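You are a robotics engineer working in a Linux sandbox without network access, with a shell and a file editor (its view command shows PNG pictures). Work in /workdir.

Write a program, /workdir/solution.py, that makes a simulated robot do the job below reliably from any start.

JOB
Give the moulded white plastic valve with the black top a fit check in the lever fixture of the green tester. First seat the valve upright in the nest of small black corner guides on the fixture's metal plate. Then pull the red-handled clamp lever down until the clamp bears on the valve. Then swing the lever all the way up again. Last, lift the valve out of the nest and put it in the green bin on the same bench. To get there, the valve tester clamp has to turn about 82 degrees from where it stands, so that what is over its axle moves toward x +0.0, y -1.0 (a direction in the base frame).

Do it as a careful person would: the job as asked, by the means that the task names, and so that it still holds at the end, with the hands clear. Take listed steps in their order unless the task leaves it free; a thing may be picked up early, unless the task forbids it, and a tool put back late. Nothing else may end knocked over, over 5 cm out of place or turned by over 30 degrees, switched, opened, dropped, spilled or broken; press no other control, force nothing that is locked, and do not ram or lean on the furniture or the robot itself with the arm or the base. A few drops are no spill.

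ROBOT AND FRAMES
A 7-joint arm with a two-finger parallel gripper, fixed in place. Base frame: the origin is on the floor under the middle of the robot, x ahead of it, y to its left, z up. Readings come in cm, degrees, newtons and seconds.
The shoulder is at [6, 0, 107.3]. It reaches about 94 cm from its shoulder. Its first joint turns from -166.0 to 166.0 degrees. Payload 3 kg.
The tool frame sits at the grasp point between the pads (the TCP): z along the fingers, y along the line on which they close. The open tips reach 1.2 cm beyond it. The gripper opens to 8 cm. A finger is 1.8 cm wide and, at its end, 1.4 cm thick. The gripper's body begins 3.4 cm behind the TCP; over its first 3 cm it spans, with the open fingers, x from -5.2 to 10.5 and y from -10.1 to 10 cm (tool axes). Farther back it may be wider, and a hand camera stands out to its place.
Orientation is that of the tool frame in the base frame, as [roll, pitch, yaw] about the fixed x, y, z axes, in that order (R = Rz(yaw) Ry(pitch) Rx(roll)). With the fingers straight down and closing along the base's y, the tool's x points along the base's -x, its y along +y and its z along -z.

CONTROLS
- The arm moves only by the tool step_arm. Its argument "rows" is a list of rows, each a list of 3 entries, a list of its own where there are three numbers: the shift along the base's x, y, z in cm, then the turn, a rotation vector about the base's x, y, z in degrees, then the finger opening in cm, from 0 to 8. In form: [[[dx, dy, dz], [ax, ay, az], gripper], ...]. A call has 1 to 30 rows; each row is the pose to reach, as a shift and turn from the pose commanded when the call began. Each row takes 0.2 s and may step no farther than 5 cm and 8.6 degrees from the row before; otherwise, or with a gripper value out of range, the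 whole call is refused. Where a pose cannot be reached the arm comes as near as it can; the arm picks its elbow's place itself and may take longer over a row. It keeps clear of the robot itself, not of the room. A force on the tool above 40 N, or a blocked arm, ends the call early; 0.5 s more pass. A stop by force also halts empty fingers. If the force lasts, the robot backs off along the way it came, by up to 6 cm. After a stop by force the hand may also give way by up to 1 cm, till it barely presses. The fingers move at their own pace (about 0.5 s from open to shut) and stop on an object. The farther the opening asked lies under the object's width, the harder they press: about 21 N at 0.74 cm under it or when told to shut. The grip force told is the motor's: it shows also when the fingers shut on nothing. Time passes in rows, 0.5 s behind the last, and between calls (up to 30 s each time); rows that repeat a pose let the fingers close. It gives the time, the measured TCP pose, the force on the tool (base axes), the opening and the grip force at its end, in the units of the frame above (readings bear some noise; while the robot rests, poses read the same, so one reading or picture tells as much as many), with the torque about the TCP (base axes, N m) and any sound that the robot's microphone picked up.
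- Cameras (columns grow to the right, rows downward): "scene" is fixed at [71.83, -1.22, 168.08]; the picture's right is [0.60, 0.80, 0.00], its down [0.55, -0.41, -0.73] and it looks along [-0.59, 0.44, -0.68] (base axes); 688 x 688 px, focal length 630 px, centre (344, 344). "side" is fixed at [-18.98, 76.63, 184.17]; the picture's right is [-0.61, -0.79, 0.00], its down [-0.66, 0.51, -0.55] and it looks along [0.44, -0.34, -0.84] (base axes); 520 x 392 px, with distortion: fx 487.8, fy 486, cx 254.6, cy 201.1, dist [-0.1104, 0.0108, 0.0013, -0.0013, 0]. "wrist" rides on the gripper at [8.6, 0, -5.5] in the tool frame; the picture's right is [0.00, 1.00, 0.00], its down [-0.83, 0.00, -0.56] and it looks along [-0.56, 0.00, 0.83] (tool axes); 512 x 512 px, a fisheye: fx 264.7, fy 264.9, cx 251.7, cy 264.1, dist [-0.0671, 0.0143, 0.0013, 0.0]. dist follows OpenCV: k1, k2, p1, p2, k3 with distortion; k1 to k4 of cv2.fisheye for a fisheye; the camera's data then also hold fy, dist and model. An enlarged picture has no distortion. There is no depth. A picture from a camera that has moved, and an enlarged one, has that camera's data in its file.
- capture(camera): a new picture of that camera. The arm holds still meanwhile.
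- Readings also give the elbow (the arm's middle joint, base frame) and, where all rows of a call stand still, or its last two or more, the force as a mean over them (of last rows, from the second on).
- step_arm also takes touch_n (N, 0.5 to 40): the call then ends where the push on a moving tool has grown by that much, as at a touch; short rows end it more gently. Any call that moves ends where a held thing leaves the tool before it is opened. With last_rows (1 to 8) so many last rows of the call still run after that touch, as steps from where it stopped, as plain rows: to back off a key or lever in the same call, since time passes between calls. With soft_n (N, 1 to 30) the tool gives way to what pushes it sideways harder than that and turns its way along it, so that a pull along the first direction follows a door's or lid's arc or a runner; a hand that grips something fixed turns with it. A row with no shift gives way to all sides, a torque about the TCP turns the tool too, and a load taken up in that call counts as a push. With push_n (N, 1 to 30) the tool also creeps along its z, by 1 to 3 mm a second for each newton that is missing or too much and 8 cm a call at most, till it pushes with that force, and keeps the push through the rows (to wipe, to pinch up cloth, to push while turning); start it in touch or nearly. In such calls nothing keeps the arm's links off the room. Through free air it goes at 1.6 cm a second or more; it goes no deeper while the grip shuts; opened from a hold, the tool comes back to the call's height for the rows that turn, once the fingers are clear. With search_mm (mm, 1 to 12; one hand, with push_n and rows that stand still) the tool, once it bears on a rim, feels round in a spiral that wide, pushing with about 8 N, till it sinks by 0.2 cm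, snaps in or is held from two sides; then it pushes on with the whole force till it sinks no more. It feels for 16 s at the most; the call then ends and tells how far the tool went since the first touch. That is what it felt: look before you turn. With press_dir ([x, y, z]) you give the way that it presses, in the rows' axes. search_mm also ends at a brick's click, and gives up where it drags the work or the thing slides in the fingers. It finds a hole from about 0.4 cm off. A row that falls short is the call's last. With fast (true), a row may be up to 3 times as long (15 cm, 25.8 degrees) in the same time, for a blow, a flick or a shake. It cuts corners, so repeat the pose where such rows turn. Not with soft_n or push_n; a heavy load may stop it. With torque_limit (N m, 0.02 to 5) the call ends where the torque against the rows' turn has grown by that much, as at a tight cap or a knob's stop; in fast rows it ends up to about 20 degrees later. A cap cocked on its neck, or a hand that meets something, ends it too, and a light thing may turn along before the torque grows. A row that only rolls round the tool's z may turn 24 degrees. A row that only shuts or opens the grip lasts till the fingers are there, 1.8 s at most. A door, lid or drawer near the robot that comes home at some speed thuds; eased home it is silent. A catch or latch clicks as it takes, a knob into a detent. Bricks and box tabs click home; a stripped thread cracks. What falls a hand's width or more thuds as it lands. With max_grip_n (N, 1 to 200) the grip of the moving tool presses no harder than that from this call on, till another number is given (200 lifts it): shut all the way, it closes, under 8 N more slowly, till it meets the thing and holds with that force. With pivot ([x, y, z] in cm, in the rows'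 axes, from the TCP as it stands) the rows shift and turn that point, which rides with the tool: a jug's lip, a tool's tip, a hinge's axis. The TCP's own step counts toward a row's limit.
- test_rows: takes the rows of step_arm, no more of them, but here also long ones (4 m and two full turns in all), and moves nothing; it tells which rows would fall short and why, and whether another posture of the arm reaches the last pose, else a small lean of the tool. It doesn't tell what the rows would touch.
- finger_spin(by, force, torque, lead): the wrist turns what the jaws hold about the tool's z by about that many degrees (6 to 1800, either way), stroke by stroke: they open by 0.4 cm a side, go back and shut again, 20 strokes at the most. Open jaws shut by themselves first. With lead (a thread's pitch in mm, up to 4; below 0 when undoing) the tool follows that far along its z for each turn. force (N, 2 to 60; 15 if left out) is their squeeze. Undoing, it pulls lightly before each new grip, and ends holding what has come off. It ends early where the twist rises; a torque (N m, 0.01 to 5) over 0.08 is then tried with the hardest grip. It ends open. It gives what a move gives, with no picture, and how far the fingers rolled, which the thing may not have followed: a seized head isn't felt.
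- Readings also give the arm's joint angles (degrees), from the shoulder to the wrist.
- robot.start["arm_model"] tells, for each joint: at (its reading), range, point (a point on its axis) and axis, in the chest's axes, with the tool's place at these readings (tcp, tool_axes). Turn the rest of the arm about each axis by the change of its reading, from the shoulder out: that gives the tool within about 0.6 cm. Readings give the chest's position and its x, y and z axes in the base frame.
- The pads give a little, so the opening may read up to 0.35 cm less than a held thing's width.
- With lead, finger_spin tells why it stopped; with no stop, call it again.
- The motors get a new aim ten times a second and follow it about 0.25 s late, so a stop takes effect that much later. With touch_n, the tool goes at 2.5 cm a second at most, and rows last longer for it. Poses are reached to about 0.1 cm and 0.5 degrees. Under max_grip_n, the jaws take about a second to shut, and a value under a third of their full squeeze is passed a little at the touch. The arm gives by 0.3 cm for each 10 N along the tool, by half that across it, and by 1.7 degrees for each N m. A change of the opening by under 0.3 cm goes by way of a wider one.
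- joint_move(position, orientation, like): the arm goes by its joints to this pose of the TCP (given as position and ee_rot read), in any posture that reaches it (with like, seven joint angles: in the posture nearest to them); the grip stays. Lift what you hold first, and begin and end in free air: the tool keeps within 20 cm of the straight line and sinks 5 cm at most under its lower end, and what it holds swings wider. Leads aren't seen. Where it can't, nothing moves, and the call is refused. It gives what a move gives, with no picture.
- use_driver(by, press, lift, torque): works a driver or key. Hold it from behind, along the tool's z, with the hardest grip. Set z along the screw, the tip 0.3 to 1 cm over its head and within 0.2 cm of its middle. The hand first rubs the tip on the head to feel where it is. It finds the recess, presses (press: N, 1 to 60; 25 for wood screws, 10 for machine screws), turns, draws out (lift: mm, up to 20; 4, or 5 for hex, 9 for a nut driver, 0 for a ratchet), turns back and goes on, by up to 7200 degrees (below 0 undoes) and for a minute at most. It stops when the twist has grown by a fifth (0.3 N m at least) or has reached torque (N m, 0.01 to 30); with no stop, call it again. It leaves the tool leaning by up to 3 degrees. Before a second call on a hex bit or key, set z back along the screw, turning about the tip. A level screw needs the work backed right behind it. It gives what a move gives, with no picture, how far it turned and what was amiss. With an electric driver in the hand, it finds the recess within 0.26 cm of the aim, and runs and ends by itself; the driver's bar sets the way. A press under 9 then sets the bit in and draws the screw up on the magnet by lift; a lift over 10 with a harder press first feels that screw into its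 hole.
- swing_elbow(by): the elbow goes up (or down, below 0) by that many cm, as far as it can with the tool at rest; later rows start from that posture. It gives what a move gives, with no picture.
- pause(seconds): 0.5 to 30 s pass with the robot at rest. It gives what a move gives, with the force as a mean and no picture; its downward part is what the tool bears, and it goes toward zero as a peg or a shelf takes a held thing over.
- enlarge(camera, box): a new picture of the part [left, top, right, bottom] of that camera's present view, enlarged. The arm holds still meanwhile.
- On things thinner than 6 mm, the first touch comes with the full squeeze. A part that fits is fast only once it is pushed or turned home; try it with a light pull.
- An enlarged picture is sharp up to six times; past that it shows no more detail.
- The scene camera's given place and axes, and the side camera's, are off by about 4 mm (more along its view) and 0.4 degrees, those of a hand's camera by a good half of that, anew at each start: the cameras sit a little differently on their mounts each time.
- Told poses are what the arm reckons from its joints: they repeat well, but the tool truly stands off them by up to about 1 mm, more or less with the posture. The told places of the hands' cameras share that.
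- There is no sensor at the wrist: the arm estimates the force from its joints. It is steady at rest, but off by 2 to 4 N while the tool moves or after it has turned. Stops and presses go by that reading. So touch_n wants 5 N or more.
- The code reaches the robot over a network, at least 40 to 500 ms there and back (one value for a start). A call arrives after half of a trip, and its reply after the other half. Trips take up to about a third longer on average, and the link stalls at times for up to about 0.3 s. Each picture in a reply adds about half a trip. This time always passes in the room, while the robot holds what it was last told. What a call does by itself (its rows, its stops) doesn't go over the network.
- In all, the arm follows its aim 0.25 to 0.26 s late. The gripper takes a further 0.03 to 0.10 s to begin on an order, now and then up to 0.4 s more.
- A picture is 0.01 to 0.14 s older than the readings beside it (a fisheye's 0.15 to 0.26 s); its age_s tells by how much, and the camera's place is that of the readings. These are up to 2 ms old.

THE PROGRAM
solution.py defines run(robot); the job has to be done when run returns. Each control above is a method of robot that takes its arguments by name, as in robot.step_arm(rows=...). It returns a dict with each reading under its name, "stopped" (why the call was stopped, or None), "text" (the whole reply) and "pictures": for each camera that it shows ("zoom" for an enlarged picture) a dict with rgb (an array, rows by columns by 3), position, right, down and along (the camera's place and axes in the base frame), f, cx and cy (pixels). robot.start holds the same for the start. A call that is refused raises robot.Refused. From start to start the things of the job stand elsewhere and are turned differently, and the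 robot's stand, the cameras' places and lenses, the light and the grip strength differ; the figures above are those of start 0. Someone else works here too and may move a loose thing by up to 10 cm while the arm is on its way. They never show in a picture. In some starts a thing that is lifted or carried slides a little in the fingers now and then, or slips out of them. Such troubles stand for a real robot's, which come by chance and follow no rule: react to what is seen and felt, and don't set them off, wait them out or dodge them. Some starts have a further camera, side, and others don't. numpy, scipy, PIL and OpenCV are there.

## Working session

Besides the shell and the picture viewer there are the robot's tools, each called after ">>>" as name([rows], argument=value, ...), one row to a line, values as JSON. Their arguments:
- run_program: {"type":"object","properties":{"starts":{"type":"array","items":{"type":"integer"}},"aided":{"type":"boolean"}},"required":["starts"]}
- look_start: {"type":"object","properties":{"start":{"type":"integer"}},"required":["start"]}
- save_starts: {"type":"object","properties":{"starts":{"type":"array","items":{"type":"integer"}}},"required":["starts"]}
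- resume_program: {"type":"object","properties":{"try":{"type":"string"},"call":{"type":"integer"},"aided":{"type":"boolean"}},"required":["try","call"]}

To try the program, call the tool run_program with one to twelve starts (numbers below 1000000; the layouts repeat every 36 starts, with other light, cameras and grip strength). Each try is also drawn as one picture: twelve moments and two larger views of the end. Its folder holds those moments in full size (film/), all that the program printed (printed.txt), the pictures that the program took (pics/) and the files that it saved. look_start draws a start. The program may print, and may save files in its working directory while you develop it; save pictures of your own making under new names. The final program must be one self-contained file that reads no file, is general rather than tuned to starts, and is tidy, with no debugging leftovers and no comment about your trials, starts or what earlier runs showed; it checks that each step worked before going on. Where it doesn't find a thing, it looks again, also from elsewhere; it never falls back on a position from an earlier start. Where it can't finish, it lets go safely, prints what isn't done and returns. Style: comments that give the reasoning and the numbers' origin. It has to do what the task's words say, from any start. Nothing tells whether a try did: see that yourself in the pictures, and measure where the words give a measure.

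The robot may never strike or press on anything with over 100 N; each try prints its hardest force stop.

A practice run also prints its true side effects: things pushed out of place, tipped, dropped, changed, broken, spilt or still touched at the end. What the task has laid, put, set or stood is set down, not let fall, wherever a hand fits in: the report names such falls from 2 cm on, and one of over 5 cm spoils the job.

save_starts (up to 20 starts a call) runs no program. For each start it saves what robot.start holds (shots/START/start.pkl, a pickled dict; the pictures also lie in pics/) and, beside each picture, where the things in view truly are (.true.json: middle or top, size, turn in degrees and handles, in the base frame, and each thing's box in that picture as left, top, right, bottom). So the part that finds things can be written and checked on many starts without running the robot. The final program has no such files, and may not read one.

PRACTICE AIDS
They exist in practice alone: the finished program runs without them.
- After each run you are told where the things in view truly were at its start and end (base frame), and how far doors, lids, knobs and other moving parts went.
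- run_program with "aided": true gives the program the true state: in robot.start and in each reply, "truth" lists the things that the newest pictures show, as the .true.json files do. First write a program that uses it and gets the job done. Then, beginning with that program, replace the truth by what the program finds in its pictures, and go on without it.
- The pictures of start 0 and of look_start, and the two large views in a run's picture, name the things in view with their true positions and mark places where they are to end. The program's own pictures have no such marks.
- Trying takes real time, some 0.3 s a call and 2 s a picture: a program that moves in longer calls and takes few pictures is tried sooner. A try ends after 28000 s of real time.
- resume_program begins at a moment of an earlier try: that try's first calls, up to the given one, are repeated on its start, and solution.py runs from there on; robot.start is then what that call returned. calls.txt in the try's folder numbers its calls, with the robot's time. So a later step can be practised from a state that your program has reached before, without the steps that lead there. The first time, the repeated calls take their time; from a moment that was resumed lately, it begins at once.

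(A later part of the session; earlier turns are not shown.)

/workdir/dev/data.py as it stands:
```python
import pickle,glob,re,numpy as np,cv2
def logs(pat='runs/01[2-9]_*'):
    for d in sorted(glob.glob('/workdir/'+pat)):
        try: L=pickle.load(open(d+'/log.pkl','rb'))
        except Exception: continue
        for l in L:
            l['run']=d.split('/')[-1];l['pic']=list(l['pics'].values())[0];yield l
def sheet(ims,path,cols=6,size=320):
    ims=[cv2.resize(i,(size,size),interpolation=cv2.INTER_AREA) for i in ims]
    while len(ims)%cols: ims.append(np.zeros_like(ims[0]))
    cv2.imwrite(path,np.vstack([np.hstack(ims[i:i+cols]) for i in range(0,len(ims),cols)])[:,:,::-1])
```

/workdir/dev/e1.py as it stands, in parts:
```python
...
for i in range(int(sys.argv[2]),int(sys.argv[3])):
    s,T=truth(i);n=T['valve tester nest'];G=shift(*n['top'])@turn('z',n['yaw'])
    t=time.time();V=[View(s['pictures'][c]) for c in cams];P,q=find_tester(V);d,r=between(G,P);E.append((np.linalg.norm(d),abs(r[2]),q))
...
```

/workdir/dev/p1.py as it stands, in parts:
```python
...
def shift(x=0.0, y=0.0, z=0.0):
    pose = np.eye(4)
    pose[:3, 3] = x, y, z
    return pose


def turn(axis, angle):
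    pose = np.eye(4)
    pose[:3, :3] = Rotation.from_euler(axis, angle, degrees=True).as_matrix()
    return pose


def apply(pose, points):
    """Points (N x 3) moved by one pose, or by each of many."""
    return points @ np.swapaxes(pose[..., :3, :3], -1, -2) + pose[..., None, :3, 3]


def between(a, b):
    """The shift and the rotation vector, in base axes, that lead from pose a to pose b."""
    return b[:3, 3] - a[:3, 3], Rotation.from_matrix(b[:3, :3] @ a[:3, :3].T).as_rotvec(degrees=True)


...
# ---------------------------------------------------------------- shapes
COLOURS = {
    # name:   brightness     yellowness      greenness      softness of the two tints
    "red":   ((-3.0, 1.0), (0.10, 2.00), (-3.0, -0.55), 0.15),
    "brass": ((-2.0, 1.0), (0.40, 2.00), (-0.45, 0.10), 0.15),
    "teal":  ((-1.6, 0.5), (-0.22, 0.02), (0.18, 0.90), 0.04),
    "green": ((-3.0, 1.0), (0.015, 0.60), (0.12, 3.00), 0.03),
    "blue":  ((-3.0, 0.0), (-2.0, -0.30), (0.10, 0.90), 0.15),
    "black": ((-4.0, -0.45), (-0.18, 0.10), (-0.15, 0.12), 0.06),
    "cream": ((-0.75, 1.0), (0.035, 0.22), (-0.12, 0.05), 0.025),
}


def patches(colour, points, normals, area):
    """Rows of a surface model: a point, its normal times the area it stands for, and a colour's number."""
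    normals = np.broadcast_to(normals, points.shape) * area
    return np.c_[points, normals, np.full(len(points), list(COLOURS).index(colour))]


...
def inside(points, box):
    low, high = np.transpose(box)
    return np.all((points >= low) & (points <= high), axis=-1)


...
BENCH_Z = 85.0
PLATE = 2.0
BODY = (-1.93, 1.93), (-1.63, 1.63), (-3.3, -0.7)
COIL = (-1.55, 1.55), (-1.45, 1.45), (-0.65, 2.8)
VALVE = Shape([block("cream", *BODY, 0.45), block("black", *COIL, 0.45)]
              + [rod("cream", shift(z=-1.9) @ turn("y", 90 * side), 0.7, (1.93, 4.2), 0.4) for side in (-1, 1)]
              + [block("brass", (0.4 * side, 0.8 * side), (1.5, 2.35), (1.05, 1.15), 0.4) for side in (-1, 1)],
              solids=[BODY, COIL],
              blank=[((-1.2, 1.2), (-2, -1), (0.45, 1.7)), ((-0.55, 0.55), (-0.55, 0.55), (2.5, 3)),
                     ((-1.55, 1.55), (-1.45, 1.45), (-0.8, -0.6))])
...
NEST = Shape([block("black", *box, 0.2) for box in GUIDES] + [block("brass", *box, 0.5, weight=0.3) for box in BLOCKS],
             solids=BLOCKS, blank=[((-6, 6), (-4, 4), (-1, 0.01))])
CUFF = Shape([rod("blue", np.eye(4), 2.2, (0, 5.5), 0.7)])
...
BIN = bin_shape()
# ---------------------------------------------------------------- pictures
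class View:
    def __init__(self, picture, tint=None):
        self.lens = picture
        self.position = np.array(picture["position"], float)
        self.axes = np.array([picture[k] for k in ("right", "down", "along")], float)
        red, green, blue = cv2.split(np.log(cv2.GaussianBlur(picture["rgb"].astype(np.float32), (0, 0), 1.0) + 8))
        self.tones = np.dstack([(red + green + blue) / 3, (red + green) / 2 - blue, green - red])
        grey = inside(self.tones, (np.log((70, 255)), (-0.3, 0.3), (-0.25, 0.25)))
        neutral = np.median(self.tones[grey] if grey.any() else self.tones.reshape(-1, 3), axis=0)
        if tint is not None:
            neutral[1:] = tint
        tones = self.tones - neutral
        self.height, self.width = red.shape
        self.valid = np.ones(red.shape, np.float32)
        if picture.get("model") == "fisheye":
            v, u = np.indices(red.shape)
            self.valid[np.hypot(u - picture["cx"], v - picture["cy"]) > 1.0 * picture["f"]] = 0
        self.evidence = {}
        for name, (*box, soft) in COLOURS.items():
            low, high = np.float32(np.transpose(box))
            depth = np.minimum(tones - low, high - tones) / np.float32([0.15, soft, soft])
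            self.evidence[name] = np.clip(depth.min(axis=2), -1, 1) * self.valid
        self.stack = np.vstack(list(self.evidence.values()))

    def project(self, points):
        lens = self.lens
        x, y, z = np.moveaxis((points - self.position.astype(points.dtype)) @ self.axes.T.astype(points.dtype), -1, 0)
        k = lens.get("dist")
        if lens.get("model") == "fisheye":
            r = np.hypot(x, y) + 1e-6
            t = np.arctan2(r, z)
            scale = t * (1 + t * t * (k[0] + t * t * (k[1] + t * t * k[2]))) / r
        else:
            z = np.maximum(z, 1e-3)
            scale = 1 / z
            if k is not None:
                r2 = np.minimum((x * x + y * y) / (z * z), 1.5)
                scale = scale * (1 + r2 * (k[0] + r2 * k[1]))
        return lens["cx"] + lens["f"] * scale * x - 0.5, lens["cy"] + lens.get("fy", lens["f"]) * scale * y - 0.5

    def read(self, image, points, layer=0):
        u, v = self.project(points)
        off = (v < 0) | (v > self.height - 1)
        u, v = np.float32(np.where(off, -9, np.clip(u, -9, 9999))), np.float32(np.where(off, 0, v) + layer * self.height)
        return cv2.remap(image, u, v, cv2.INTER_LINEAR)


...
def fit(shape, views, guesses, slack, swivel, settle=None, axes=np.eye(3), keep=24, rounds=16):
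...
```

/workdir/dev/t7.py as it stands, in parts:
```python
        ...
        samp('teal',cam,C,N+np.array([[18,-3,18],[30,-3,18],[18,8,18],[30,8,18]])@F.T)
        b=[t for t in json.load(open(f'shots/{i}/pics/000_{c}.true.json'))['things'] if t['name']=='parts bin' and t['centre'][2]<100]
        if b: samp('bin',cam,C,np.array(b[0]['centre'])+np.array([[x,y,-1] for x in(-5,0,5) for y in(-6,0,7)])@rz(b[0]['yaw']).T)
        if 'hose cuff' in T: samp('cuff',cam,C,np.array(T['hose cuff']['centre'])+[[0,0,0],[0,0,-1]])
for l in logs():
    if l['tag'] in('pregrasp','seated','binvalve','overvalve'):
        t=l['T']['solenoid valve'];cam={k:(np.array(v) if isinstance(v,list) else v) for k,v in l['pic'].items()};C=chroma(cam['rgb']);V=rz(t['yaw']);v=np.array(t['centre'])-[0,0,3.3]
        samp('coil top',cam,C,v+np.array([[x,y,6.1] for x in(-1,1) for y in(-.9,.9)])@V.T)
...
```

```bash
cd /workdir; cat > dev/p2.py <<'E'
from p1 import *
def grid(xs, ys, step):
    return itertools.product(np.arange(xs[0], xs[1] + 0.01, step), np.arange(ys[0], ys[1] + 0.01, step))

FRONT = (-19, 60), (-37, -6)
def bench_tint(view, nest):
    points = apply(nest, np.array([(x, y, -PLATE) for x, y in grid((-15, 35), (-35, -14), 1.5)]))
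    return np.median(view.read(view.tones, points[None])[0], axis=0)[1:]

def fit_nest(views, nest, slack=1.0):
    guesses = [nest @ shift(x, y) @ turn("z", yaw * slack) for x, y in grid((-slack, slack), (-slack, slack), slack / 4)
               for yaw in (-2, 0, 2)]
    return fit(NEST, views, guesses, (0.3, 0.3, 0), (0, 0, 2), keep=6, rounds=12)

def fit_bin(views, nest):
    guesses = [nest @ shift(x, y, -PLATE) @ turn("z", yaw) for x, y in grid((-5, 60), (-35, -10), 5) for yaw in range(0, 360, 45)]
    return fit(BIN, views, guesses, (2.5, 2.5, 0), (0, 0, 15), keep=10)

def fit_cuff(views, nest):
    guesses = [nest @ shift(x, y, -PLATE) for x, y in grid((-18, 30), (-36, -8), 2)]
    return fit(CUFF, views, guesses, (1, 1, 0), (0, 0, 0), keep=4, rounds=8)

HULL = np.array([c for box in (BODY, COIL, ((-4.2, 4.2), (-0.5, 0.5), (-2.4, -1.4))) for c in itertools.product(*box)])
RESTS = [np.eye(4), turn("x", 90), turn("x", -90), turn("y", 123), turn("y", -123), turn("x", 180)]

def settler(nest, tray):
    def settle(poses):
        points = apply(poses, HULL)
        floor = np.full(points.shape[:2], BENCH_Z)
        for pose, (x, y), top in ((nest, (11, 12), PLATE), (tray, (7, 10), 0.3)):
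            if pose is not None:
                local = apply(np.linalg.inv(pose), points)
                floor[(abs(local[..., 0]) < x) & (abs(local[..., 1]) < y)] = BENCH_Z + top
        poses[:, 2, 3] += (floor - points[..., 2]).max(axis=1)
        return poses
    return settle

def fit_valve(views, near, settle, rests=RESTS):
    guesses = [shift(near[0] + x, near[1] + y, BENCH_Z) @ turn("z", yaw) @ rest
               for x, y in grid((-2, 2), (-2, 2), 2) for yaw in range(0, 360, 30) for rest in rests]
    return fit(VALVE, views, guesses, (1, 1, 0), (0, 0, 12), settle, keep=30)
E
cat > dev/e2.py <<'E'
import sys,time; sys.path.insert(0,'dev'); sys.path.insert(0,'.')
from p2 import *
from data import logs
np.set_printoptions(precision=2,suppress=True)
rng=np.random.default_rng(1)
def P(t,dz=0,key='centre'): return shift(*t[key])@turn('z',t['yaw'])@shift(z=dz)
def rep(name,G,r,t0,sym=360):
    A,q=r;d,rv=between(G,A);print(l['run'][4:],l['tag'],name,d,'yaw %.1f'%((rv[2]+sym/2)%sym-sym/2),'tilt %.0f'%np.degrees(np.arccos(np.clip(A[2,2],-1,1))),'q %.2f %.1fs'%(q,time.time()-t0))
for l in logs(sys.argv[1]):
    T=l['T'];N=P(T['valve tester nest'],key='top');B=P(T['parts bin'],-3);t=time.time()
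    if l['tag']=='over':
        v=View(l['pic']);tint=bench_tint(v,N);v=View(l['pic'],tint)
        rep('nest',N,fit_nest([v],N@shift(1.3,-1.1)@turn('z',4),2.5),t);t=time.time()
        rep('bin',B,fit_bin([v],N),t);t=time.time()
        rep('cuff',shift(*T['hose cuff']['centre'])@shift(z=-2.7),fit_cuff([v],N),t)
    elif l['tag']=='nest': rep('nest',N,fit_nest([View(l['pic'],tint)],N@shift(.5,-.3)@turn('z',1)),t)
    elif l['tag']=='binheld': rep('bin',B,fit_bin([View(l['pic'],tint)],N),t)
    elif l['tag'] in('overvalve','pregrasp','seated','binvalve'):
        G=P(T['solenoid valve']);rep('valve',G,fit_valve([View(l['pic'],tint)],G[:2,3]+rng.normal(size=2),settler(N,B)),t)
E
export OMP_NUM_THREADS=1 OPENBLAS_NUM_THREADS=1; (python dev/e2.py 'runs/012_*' > /tmp/a.txt & python dev/e2.py 'runs/014_*' > /tmp/b.txt; wait); cat /tmp/a.txt /tmp/b.txt
```

```text
start12 over nest [0.2  0.13 0.  ] yaw -1.2 tilt 0 q 0.17 1.3s
start12 over bin [0.14 0.24 0.  ] yaw 0.6 tilt 0 q 0.87 1.4s
start12 over cuff [0.33 0.16 0.  ] yaw 0.0 tilt 0 q 0.82 0.1s
start12 overvalve valve [0.15 0.26 0.  ] yaw 0.6 tilt 0 q 0.67 1.3s
start12 nest nest [-0.01  0.14  0.  ] yaw 0.1 tilt 0 q 0.65 0.9s
start12 pregrasp valve [-0.03  0.36  0.  ] yaw 1.8 tilt 0 q 0.50 1.2s
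start12 seated valve [0.07 0.3  0.  ] yaw 2.0 tilt 0 q 0.39 1.9s
start12 pregrasp valve [0.05 0.36 0.  ] yaw 2.6 tilt 0 q 0.40 1.1s
start12 binheld bin [-4.01  1.19  0.  ] yaw 91.4 tilt 0 q 0.52 2.3s
start12 binvalve valve [0.06 0.5  0.  ] yaw -179.7 tilt 0 q -0.03 1.2s
start25 over nest [-0.22 -0.25  0.  ] yaw 1.0 tilt 0 q 0.57 1.2s
start25 over bin [-0.02  0.08  0.  ] yaw 0.2 tilt 0 q 0.99 1.4s
start25 over cuff [ 0.15 -0.33  0.  ] yaw 0.0 tilt 0 q 0.89 0.1s
start25 overvalve valve [-0.06 -0.3   0.  ] yaw 1.0 tilt 0 q 0.78 1.4s
start25 nest nest [-0.18 -0.13  0.  ] yaw 0.8 tilt 0 q 0.70 1.0s
start25 pregrasp valve [-0.09  0.1   0.  ] yaw -3.3 tilt 0 q 0.65 1.3s
start25 pregrasp valve [0.06 0.08 0.  ] yaw 2.4 tilt 0 q 0.75 1.5s
start25 binheld bin [-0.16 -0.45  0.  ] yaw 0.4 tilt 0 q 0.76 2.1s
start25 binvalve valve [-0.05  0.38  0.  ] yaw -178.2 tilt 0 q 0.08 1.6s
start6 over nest [0.01 0.02 0.  ] yaw -1.0 tilt 0 q 0.35 1.6s
start6 over bin [-0.49  0.37  0.  ] yaw -0.5 tilt 0 q 0.92 1.5s
start6 over cuff [0.12 0.21 0.  ] yaw 0.0 tilt 0 q 0.72 0.1s
start6 overvalve valve [-0.11  0.38  0.  ] yaw 0.1 tilt 0 q 0.95 1.3s
start6 nest nest [-0.15  0.09  0.  ] yaw 0.0 tilt 0 q 0.60 0.9s
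start6 pregrasp valve [0.41 0.16 0.  ] yaw 178.7 tilt 0 q 0.68 1.4s
start6 seated valve [-0.16  0.39  0.  ] yaw -1.8 tilt 0 q 0.70 1.4s
start6 pregrasp valve [-0.14  0.24  0.  ] yaw 0.5 tilt 0 q 0.70 1.3s
start6 binheld bin [-0.14  0.03  0.  ] yaw 0.2 tilt 0 q 0.72 1.6s
start6 binvalve valve [-0.06  0.84  0.  ] yaw -1.4 tilt 0 q 0.04 1.4s
start0 over nest [-0.05 -0.03  0.  ] yaw 0.0 tilt 0 q 0.58 1.4s
start0 over bin [-0.27 -0.03  0.  ] yaw -0.7 tilt 0 q 0.97 1.5s
start0 over cuff [-0.49  0.11  0.  ] yaw 0.0 tilt 0 q 0.98 0.1s
start0 overvalve valve [-0.12 -0.    0.  ] yaw -1.4 tilt 0 q 0.84 2.1s
start0 nest nest [-0.07 -0.08  0.  ] yaw 0.0 tilt 0 q 0.70 0.8s
start0 pregrasp valve [0.04 0.21 0.  ] yaw -0.0 tilt 0 q 0.85 1.6s
start0 seated valve [-0.1   0.17  0.  ] yaw -1.5 tilt 0 q 0.61 1.3s
start0 pregrasp valve [-0.04  0.15  0.  ] yaw -1.0 tilt 0 q 0.62 1.8s
start0 binheld bin [ 0.09 -0.2   0.  ] yaw -0.4 tilt 0 q 0.73 1.7s
start0 binvalve valve [-0.09  0.38  0.  ] yaw 0.6 tilt 0 q 0.13 1.2s
start12 over nest [0.12 0.19 0.  ] yaw -1.2 tilt 0 q 0.24 1.5s
start12 over bin [-0.13  0.24  0.  ] yaw 0.8 tilt 0 q 0.97 1.1s
start12 over cuff [0.33 0.2  0.  ] yaw 0.0 tilt 0 q 0.77 0.1s
start12 overvalve valve [0.09 0.29 0.  ] yaw 0.1 tilt 0 q 0.98 1.2s
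start12 nest nest [0.03 0.1  0.  ] yaw 0.1 tilt 0 q 0.64 0.8s
start12 pregrasp valve [-0.15  0.33  0.  ] yaw -1.6 tilt 0 q 0.75 1.2s
start12 seated valve [0.1 0.3 0. ] yaw 2.7 tilt 0 q 0.71 1.2s
start12 pregrasp valve [0.1 0.3 0. ] yaw 2.1 tilt 0 q 0.72 1.4s
start12 binheld bin [-0.01  0.17  0.  ] yaw 1.2 tilt 0 q 0.69 1.6s
start12 binvalve valve [0.1  0.57 0.  ] yaw -179.7 tilt 0 q 0.04 1.6s
start47 over nest [0.05 0.49 0.  ] yaw 0.1 tilt 0 q 0.67 1.5s
start47 over bin [-0.11  0.34  0.  ] yaw -0.2 tilt 0 q 0.99 1.3s
start47 over cuff [-0.01  0.41  0.  ] yaw 0.0 tilt 0 q 0.86 0.1s
start47 overvalve valve [-0.16  0.27  0.  ] yaw -0.9 tilt 0 q 0.95 1.7s
start47 nest nest [-0.04  0.43  0.  ] yaw -0.4 tilt 0 q 0.74 1.1s
start47 pregrasp valve [0.08 0.43 0.  ] yaw -0.7 tilt 0 q 0.76 1.5s
start47 seated valve [0.1  0.56 0.  ] yaw 1.2 tilt 0 q 0.79 1.4s
start47 pregrasp valve [0.07 0.49 0.  ] yaw 1.5 tilt 0 q 0.78 1.2s
start47 binheld bin [-0.34  0.15  0.  ] yaw -0.5 tilt 0 q 0.74 1.6s
start47 binvalve valve [0.05 0.92 0.  ] yaw -178.4 tilt 0 q 0.20 1.4s
start71 over nest [0.33 0.29 0.  ] yaw 0.5 tilt 0 q 0.51 1.5s
start71 over bin [0.28 0.3  0.  ] yaw 1.0 tilt 0 q 1.00 1.4s
start71 over cuff [0.37 0.25 0.  ] yaw 0.0 tilt 0 q 0.91 0.1s
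start71 overvalve valve [ 2.35 -2.79 -1.67] yaw -102.8 tilt 90 q -0.02 1.4s
start71 nest nest [0.31 0.35 0.  ] yaw 0.1 tilt 0 q 0.71 0.9s
start71 pregrasp valve [0.2  0.22 0.  ] yaw -1.0 tilt 0 q 0.73 1.4s
start71 pregrasp valve [0.2  0.26 0.  ] yaw -0.2 tilt 0 q 0.73 1.4s
start71 binheld bin [-0.02  0.16  0.  ] yaw 0.4 tilt 0 q 1.00 1.8s
start79 over nest [-0.23 -0.    0.  ] yaw 0.0 tilt 0 q 0.58 1.3s
start79 over bin [-0.38  0.23  0.  ] yaw 0.4 tilt 0 q 0.90 1.2s
start79 over cuff [0.16 0.11 0.  ] yaw 0.0 tilt 0 q 0.85 0.1s
start79 overvalve valve [-0.13  0.2   0.  ] yaw 0.5 tilt 0 q 0.86 1.5s
start79 nest nest [-0.22  0.13  0.  ] yaw 0.5 tilt 0 q 0.69 0.9s
start79 pregrasp valve [-0.04  0.16  0.  ] yaw -0.2 tilt 0 q 0.79 1.7s
start79 seated valve [-0.24  0.2   0.  ] yaw -0.2 tilt 0 q 0.68 1.3s
start79 pregrasp valve [-0.18  0.31  0.  ] yaw 0.4 tilt 0 q 0.69 1.3s
start79 binheld bin [-0.82  0.42  0.  ] yaw 0.8 tilt 0 q 0.34 1.2s
```

```bash
cd /workdir; cat > dev/viz.py <<'E'
import numpy as np,cv2
def overlay(M,view,shape,pose,half=None):
    rgb=view.lens['rgb'].copy();e=view.evidence
    ev=np.dstack([(e['cream']+1)*127,(np.maximum(e['green'],e['brass'])+1)*70,(e['black']+1)*127]).astype(np.uint8)
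    eye=np.linalg.inv(pose)[:3]@np.r_[view.position,1];vis=((eye-shape.points)*shape.normals).sum(1)>0
    u,v=view.project(M.apply(pose,shape.points[vis]))
    for a,b,c in zip(u,v,shape.colours[vis]):
        if abs(a)<2000 and abs(b)<2000:
            col={5:(0,255,255),6:(255,0,255)}.get(int(c),(255,255,0))
            cv2.circle(rgb,(int(round(a)),int(round(b))),1,col,-1)
    if half:
        cu,cv_=u.mean(),v.mean();h=max(np.ptp(u),np.ptp(v))*half
        A=np.array([[200/h,0,200-cu*200/h],[0,200/h,200-cv_*200/h]])
        return [cv2.warpAffine(i,A,(400,400)) for i in(rgb,ev)]
    return [rgb,ev]
E
cat > dev/e3.py <<'E'
import sys,time; sys.path.insert(0,'dev'); sys.path.insert(0,'.')
import p2 as M
from p2 import *
from data import *
from viz import overlay
def P(t,dz=0,key='centre'): return shift(*t[key])@turn('z',t['yaw'])@shift(z=dz)
want={('012_start12','pregrasp'),('012_start12','binvalve'),('012_start12','overvalve'),('014_start71','overvalve'),('014_start0','pregrasp'),('014_start47','binvalve'),('014_start47','seated')}
ims=[]
for l in logs():
    T=l['T'];N=P(T['valve tester nest'],key='top');B=P(T['parts bin'],-3)
    if l['tag']=='over': v=View(l['pic']);tint=bench_tint(v,N);print(l['run'],tint)
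    if (l['run'],l['tag']) in want:
        ims+=overlay(M,View(l['pic'],tint),VALVE,P(T['solenoid valve']),.75)
sheet(ims,'pics/m.png',6,320)
E
python dev/e3.py
```

```text
012_start12 [-0.02263237  0.03193323]
012_start25 [ 0.02270216 -0.01494419]
012_start6 [ 0.06039061 -0.0220045 ]
014_start0 [0.05718148 0.00787123]
014_start12 [-0.05111474  0.03430051]
014_start47 [ 0.14178994 -0.10373405]
014_start71 [ 0.0605105  -0.01928605]
014_start79 [ 0.06892238 -0.05112593]
```

View /workdir/pics/m.png

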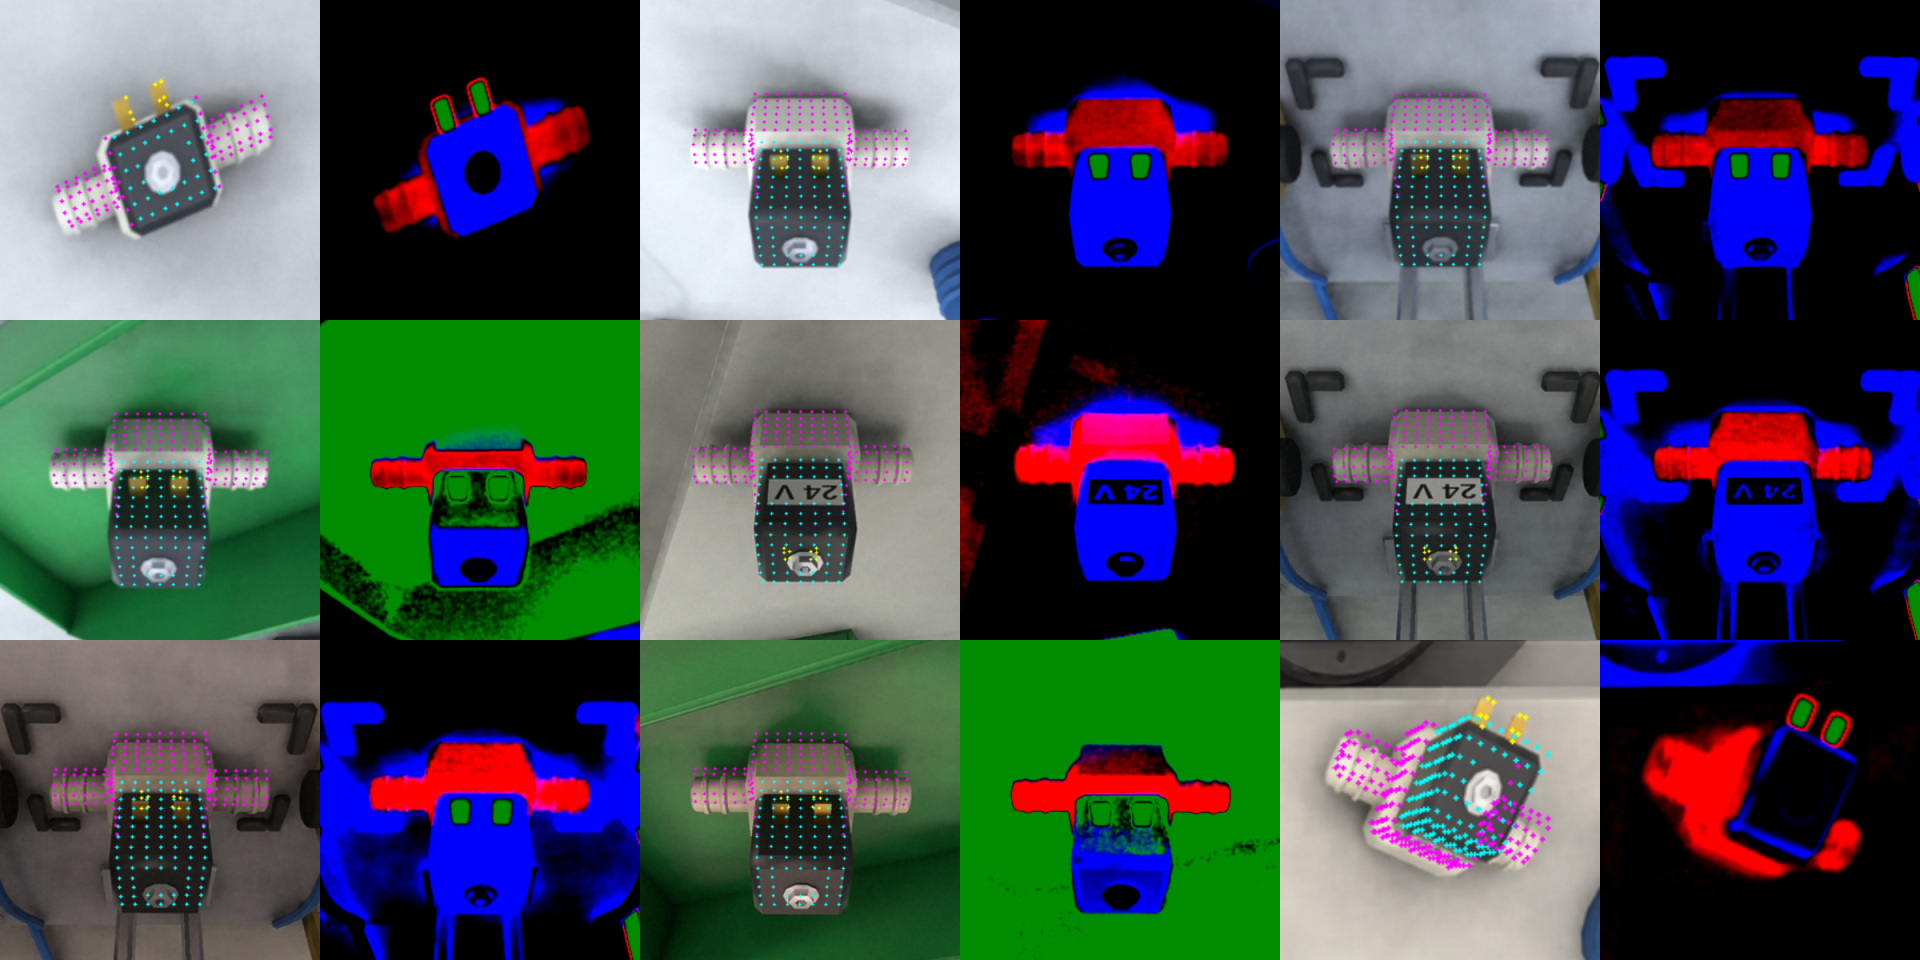

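```bash
cd /workdir; python - <<'E'
s=open('dev/p1.py').read()
a=s.index('class View:');b=s.index('    def project(self')
s=s[:a]+'''class View:
    def __init__(self, picture, ground=None, tint=None):
        self.lens = picture
        self.position = np.array(picture["position"], float)
        self.axes = np.array([picture[k] for k in ("right", "down", "along")], float)
        rgb = cv2.GaussianBlur(picture["rgb"].astype(np.float32), (0, 0), 1.0)
        self.height, self.width = rgb.shape[:2]
        red, green, blue = cv2.split(np.log(rgb + 8))
        tones = np.dstack([(red + green + blue) / 3, 0.4 * red + 0.6 * green - blue, green - red, rgb.max(axis=2)])

        sample = tones[::4, ::4].reshape(-1, 4)
        if ground is not None:
            on_ground = self.read(tones, ground[None])[0]
            sample = on_ground if inside(on_ground, GREY).sum() > 30 else sample
        sample = sample[inside(sample, GREY)] if inside(sample, GREY).any() else sample
        unclipped = sample[sample[:, 3] <= max(240, np.percentile(sample[:, 3], 5))]
        self.tint = np.median(unclipped[:, 1:3], axis=0) if tint is None else tint
        tones = tones[..., :3] - np.r_[np.median(sample[:, 0]), self.tint].astype(np.float32)

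        valid = np.ones(red.shape, np.float32)
        if picture.get("model") == "fisheye":
            v, u = np.indices(red.shape)
            valid[np.hypot(u - picture["cx"], v - picture["cy"]) > picture["f"]] = 0
        self.evidence = {}
        for name, (*box, soft) in COLOURS.items():
            low, high = np.float32(np.transpose(box))
            depth = np.minimum(tones - low, high - tones) / np.float32([0.2, soft, soft])
            self.evidence[name] = np.clip(depth.min(axis=2), -1, 1) * valid
        self.evidence["cream"] *= np.clip((252 - rgb.max(axis=2)) / 10, 0, 1)
        self.stack = np.vstack(list(self.evidence.values()))

'''+s[b:]
a=s.index('COLOURS = {');b=s.index('def patches')
s=s[:a]+'''COLOURS = {
    # name:   brightness     yellowness      greenness      softness of the two tints
    "red":   ((-3.0, 1.0), (0.05, 2.00), (-3.0, -0.55), 0.15),
    "brass": ((-2.0, 1.0), (0.40, 2.00), (-0.45, 0.15), 0.15),
    "teal":  ((-1.6, 0.5), (-0.2, 0.04), (0.18, 0.90), 0.04),
    "green": ((-3.5, 1.0), (0.03, 0.70), (0.13, 3.00), 0.03),
    "blue":  ((-3.0, 0.2), (-2.0, -0.28), (0.10, 0.90), 0.15),
    "black": ((-4.0, -0.55), (-0.2, 0.16), (-0.15, 0.32), 0.06),
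    "cream": ((-0.9, 1.0), (0.03, 0.22), (-0.12, 0.13), 0.025),
}
GREY = (4.2, 6), (-0.3, 0.3), (-0.2, 0.15), (0, 255)


'''+s[b:]
open('dev/p1.py','w').write(s)
s=open('dev/p2.py').read()
a=s.index('def bench_tint');b=s.index('def fit_nest')
s=s[:a]+'''def ground(nest):
    return apply(nest, np.array([(x, y, -PLATE) for x, y in grid((-18, 55), (-36, 6), 1)]))

'''+s[b:]
open('dev/p2.py','w').write(s)
for f in ('dev/e2.py','dev/e3.py'):
    s=open(f).read()
    s=s.replace("v=View(l['pic']);tint=bench_tint(v,N);v=View(l['pic'],tint)","v=View(l['pic'],ground(N));tint=v.tint").replace("v=View(l['pic']);tint=bench_tint(v,N)","v=View(l['pic'],ground(N));tint=v.tint").replace("View(l['pic'],tint)","View(l['pic'],ground(N),tint)")
    open(f,'w').write(s)
E
export OMP_NUM_THREADS=1 OPENBLAS_NUM_THREADS=1; (python dev/e2.py 'runs/012_*' > /tmp/a.txt & python dev/e2.py 'runs/014_*' > /tmp/b.txt; wait); cat /tmp/a.txt /tmp/b.txt | sed 's/tilt 0//; s/  */ /g' | sort -k2,3 -s| cut -c6- | awk '{printf "%s%s", $0, (NR%2?"   |   ":"\n")}'
```

```text
12 binheld bin [-0.16 0.22 0. ] yaw 0.2 q 0.76 1.3s   |   25 binheld bin [-0.15 -0.45 0. ] yaw 0.4 q 0.80 1.3s
6 binheld bin [-0.17 0.06 0. ] yaw -0.2 q 0.74 1.5s   |   0 binheld bin [-0.13 -0.38 0. ] yaw -0.1 q 0.73 1.3s
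12 binheld bin [-0.14 0.19 0. ] yaw 0.2 q 0.76 1.4s   |   47 binheld bin [-0.46 0.12 0. ] yaw -0.2 q 0.75 1.3s
71 binheld bin [-0.02 0.17 0. ] yaw 0.6 q 1.00 0.8s   |   79 binheld bin [-0.85 0.4 0. ] yaw 0.9 q 0.34 1.0s
12 binvalve valve [0.04 0.4 0. ] yaw 1.3 q 0.45 1.0s   |   25 binvalve valve [-0.02 0.09 0. ] yaw -1.3 q 0.53 1.1s
6 binvalve valve [-0.09 0.39 0. ] yaw -0.9 q 0.66 1.3s   |   0 binvalve valve [-0.15 0.12 0. ] yaw 0.1 q 0.67 1.2s
12 binvalve valve [0.02 0.42 0. ] yaw 1.2 q 0.43 1.3s   |   47 binvalve valve [0.13 0.54 0. ] yaw -0.8 q 0.62 1.1s
12 nest nest [-0.02 0.13 0. ] yaw 0.1 q 0.65 0.8s   |   25 nest nest [-0.17 -0.13 0. ] yaw 0.8 q 0.69 1.0s
6 nest nest [-0.14 0.03 0. ] yaw 0.6 q 0.55 0.7s   |   0 nest nest [-0.06 -0.08 0. ] yaw 0.0 q 0.69 0.9s
12 nest nest [0.03 0.11 0. ] yaw 0.1 q 0.63 0.9s   |   47 nest nest [-0.02 0.46 0. ] yaw -0.3 q 0.73 0.8s
71 nest nest [0.31 0.35 0. ] yaw 0.1 q 0.71 0.6s   |   79 nest nest [-0.22 0.12 0. ] yaw 0.3 q 0.64 0.6s
12 over bin [-0.03 0.18 0. ] yaw 0.8 q 0.99 1.7s   |   25 over bin [ 0.06 -0. 0. ] yaw 0.2 q 1.00 1.0s
6 over bin [-0.41 0.35 0. ] yaw -0.0 q 1.00 1.7s   |   0 over bin [-0.34 0.1 0. ] yaw 0.1 q 1.00 1.7s
12 over bin [-0.12 0.23 0. ] yaw 0.6 q 0.99 1.0s   |   47 over bin [-0.11 0.31 0. ] yaw -0.1 q 1.00 1.3s
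71 over bin [0.28 0.33 0. ] yaw 1.0 q 1.00 0.9s   |   79 over bin [-0.36 0.26 0. ] yaw 0.1 q 0.99 0.7s
12 over cuff [0.43 0.15 0. ] yaw 0.0 q 0.77 0.1s   |   25 over cuff [ 0.15 -0.33 0. ] yaw 0.0 q 0.90 0.1s
6 over cuff [0.14 0.21 0. ] yaw 0.0 q 0.72 0.1s   |   0 over cuff [-0.49 0.11 0. ] yaw 0.0 q 0.98 0.1s
12 over cuff [0.33 0.2 0. ] yaw 0.0 q 0.77 0.1s   |   47 over cuff [-0.01 0.41 0. ] yaw 0.0 q 0.85 0.1s
71 over cuff [0.38 0.25 0. ] yaw 0.0 q 0.91 0.1s   |   79 over cuff [0.16 0.12 0. ] yaw 0.0 q 0.84 0.0s
12 over nest [0.16 0.17 0. ] yaw 0.0 q 0.35 1.3s   |   25 over nest [-0.21 -0.29 0. ] yaw 0.9 q 0.49 0.9s
6 over nest [-0.01 0.03 0. ] yaw -1.1 q 0.35 0.9s   |   0 over nest [-0.06 -0.03 0. ] yaw 0.1 q 0.57 1.2s
12 over nest [0.1 0.17 0. ] yaw -0.5 q 0.35 1.0s   |   47 over nest [0.07 0.47 0. ] yaw -0.1 q 0.60 1.1s
71 over nest [0.33 0.28 0. ] yaw 0.4 q 0.52 0.7s   |   79 over nest [-0.22 -0.03 0. ] yaw 0.7 q 0.48 0.7s
12 overvalve valve [0.13 0.27 0. ] yaw 0.3 q 0.99 1.0s   |   25 overvalve valve [-0.04 -0.3 0. ] yaw 0.9 q 0.79 1.2s
6 overvalve valve [-0.11 0.37 0. ] yaw -0.0 q 0.94 1.0s   |   0 overvalve valve [-0.12 -0.02 0. ] yaw -1.7 q 0.88 1.1s
12 overvalve valve [0.12 0.31 0. ] yaw 0.5 q 0.98 1.4s   |   47 overvalve valve [-0.15 0.27 0. ] yaw -1.0 q 0.94 1.2s
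71 overvalve valve [0.24 0.29 0. ] yaw -0.5 q 0.87 0.8s   |   79 overvalve valve [-0.09 0.2 0. ] yaw 0.6 q 0.85 0.8s
12 pregrasp valve [-0.14 0.29 0. ] yaw -2.0 q 0.74 1.5s   |   12 pregrasp valve [0.06 0.37 0. ] yaw 2.1 q 0.74 1.2s
25 pregrasp valve [-0.05 0.09 0. ] yaw 2.8 q 0.62 1.1s   |   25 pregrasp valve [-0.12 0.11 0. ] yaw 0.3 q 0.73 1.3s
6 pregrasp valve [0.41 0.17 0. ] yaw 178.9 q 0.73 1.1s   |   6 pregrasp valve [-0.13 0.36 0. ] yaw -1.2 q 0.72 1.5s
0 pregrasp valve [0.03 0.18 0. ] yaw -0.6 q 0.80 1.1s   |   0 pregrasp valve [-0.05 0.16 0. ] yaw -1.3 q 0.73 1.2s
12 pregrasp valve [-0.13 0.38 0. ] yaw -1.8 q 0.74 1.3s   |   12 pregrasp valve [0.09 0.32 0. ] yaw 2.1 q 0.74 1.5s
47 pregrasp valve [-0.04 0.36 0. ] yaw -0.2 q 0.67 1.6s   |   47 pregrasp valve [0.07 0.47 0. ] yaw 1.4 q 0.78 1.2s
71 pregrasp valve [0.23 0.22 0. ] yaw -0.9 q 0.78 1.8s   |   71 pregrasp valve [0.26 0.27 0. ] yaw -0.2 q 0.79 0.7s
79 pregrasp valve [-0.07 0.22 0. ] yaw 2.0 q 0.78 0.9s   |   79 pregrasp valve [-0.13 0.33 0. ] yaw -1.4 q 0.73 0.8s
12 seated valve [0.07 0.3 0. ] yaw 1.9 q 0.74 1.1s   |   6 seated valve [-0.18 0.37 0. ] yaw -1.0 q 0.73 1.1s
0 seated valve [-0.12 0.17 0. ] yaw -2.1 q 0.72 1.0s   |   12 seated valve [-0.01 0.27 0. ] yaw -1.1 q 0.73 1.4s
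47 seated valve [0.09 0.54 0. ] yaw 0.3 q 0.81 1.3s   |   79 seated valve [-0.16 0.31 0. ] yaw -1.7 q 0.73 0.9s
```

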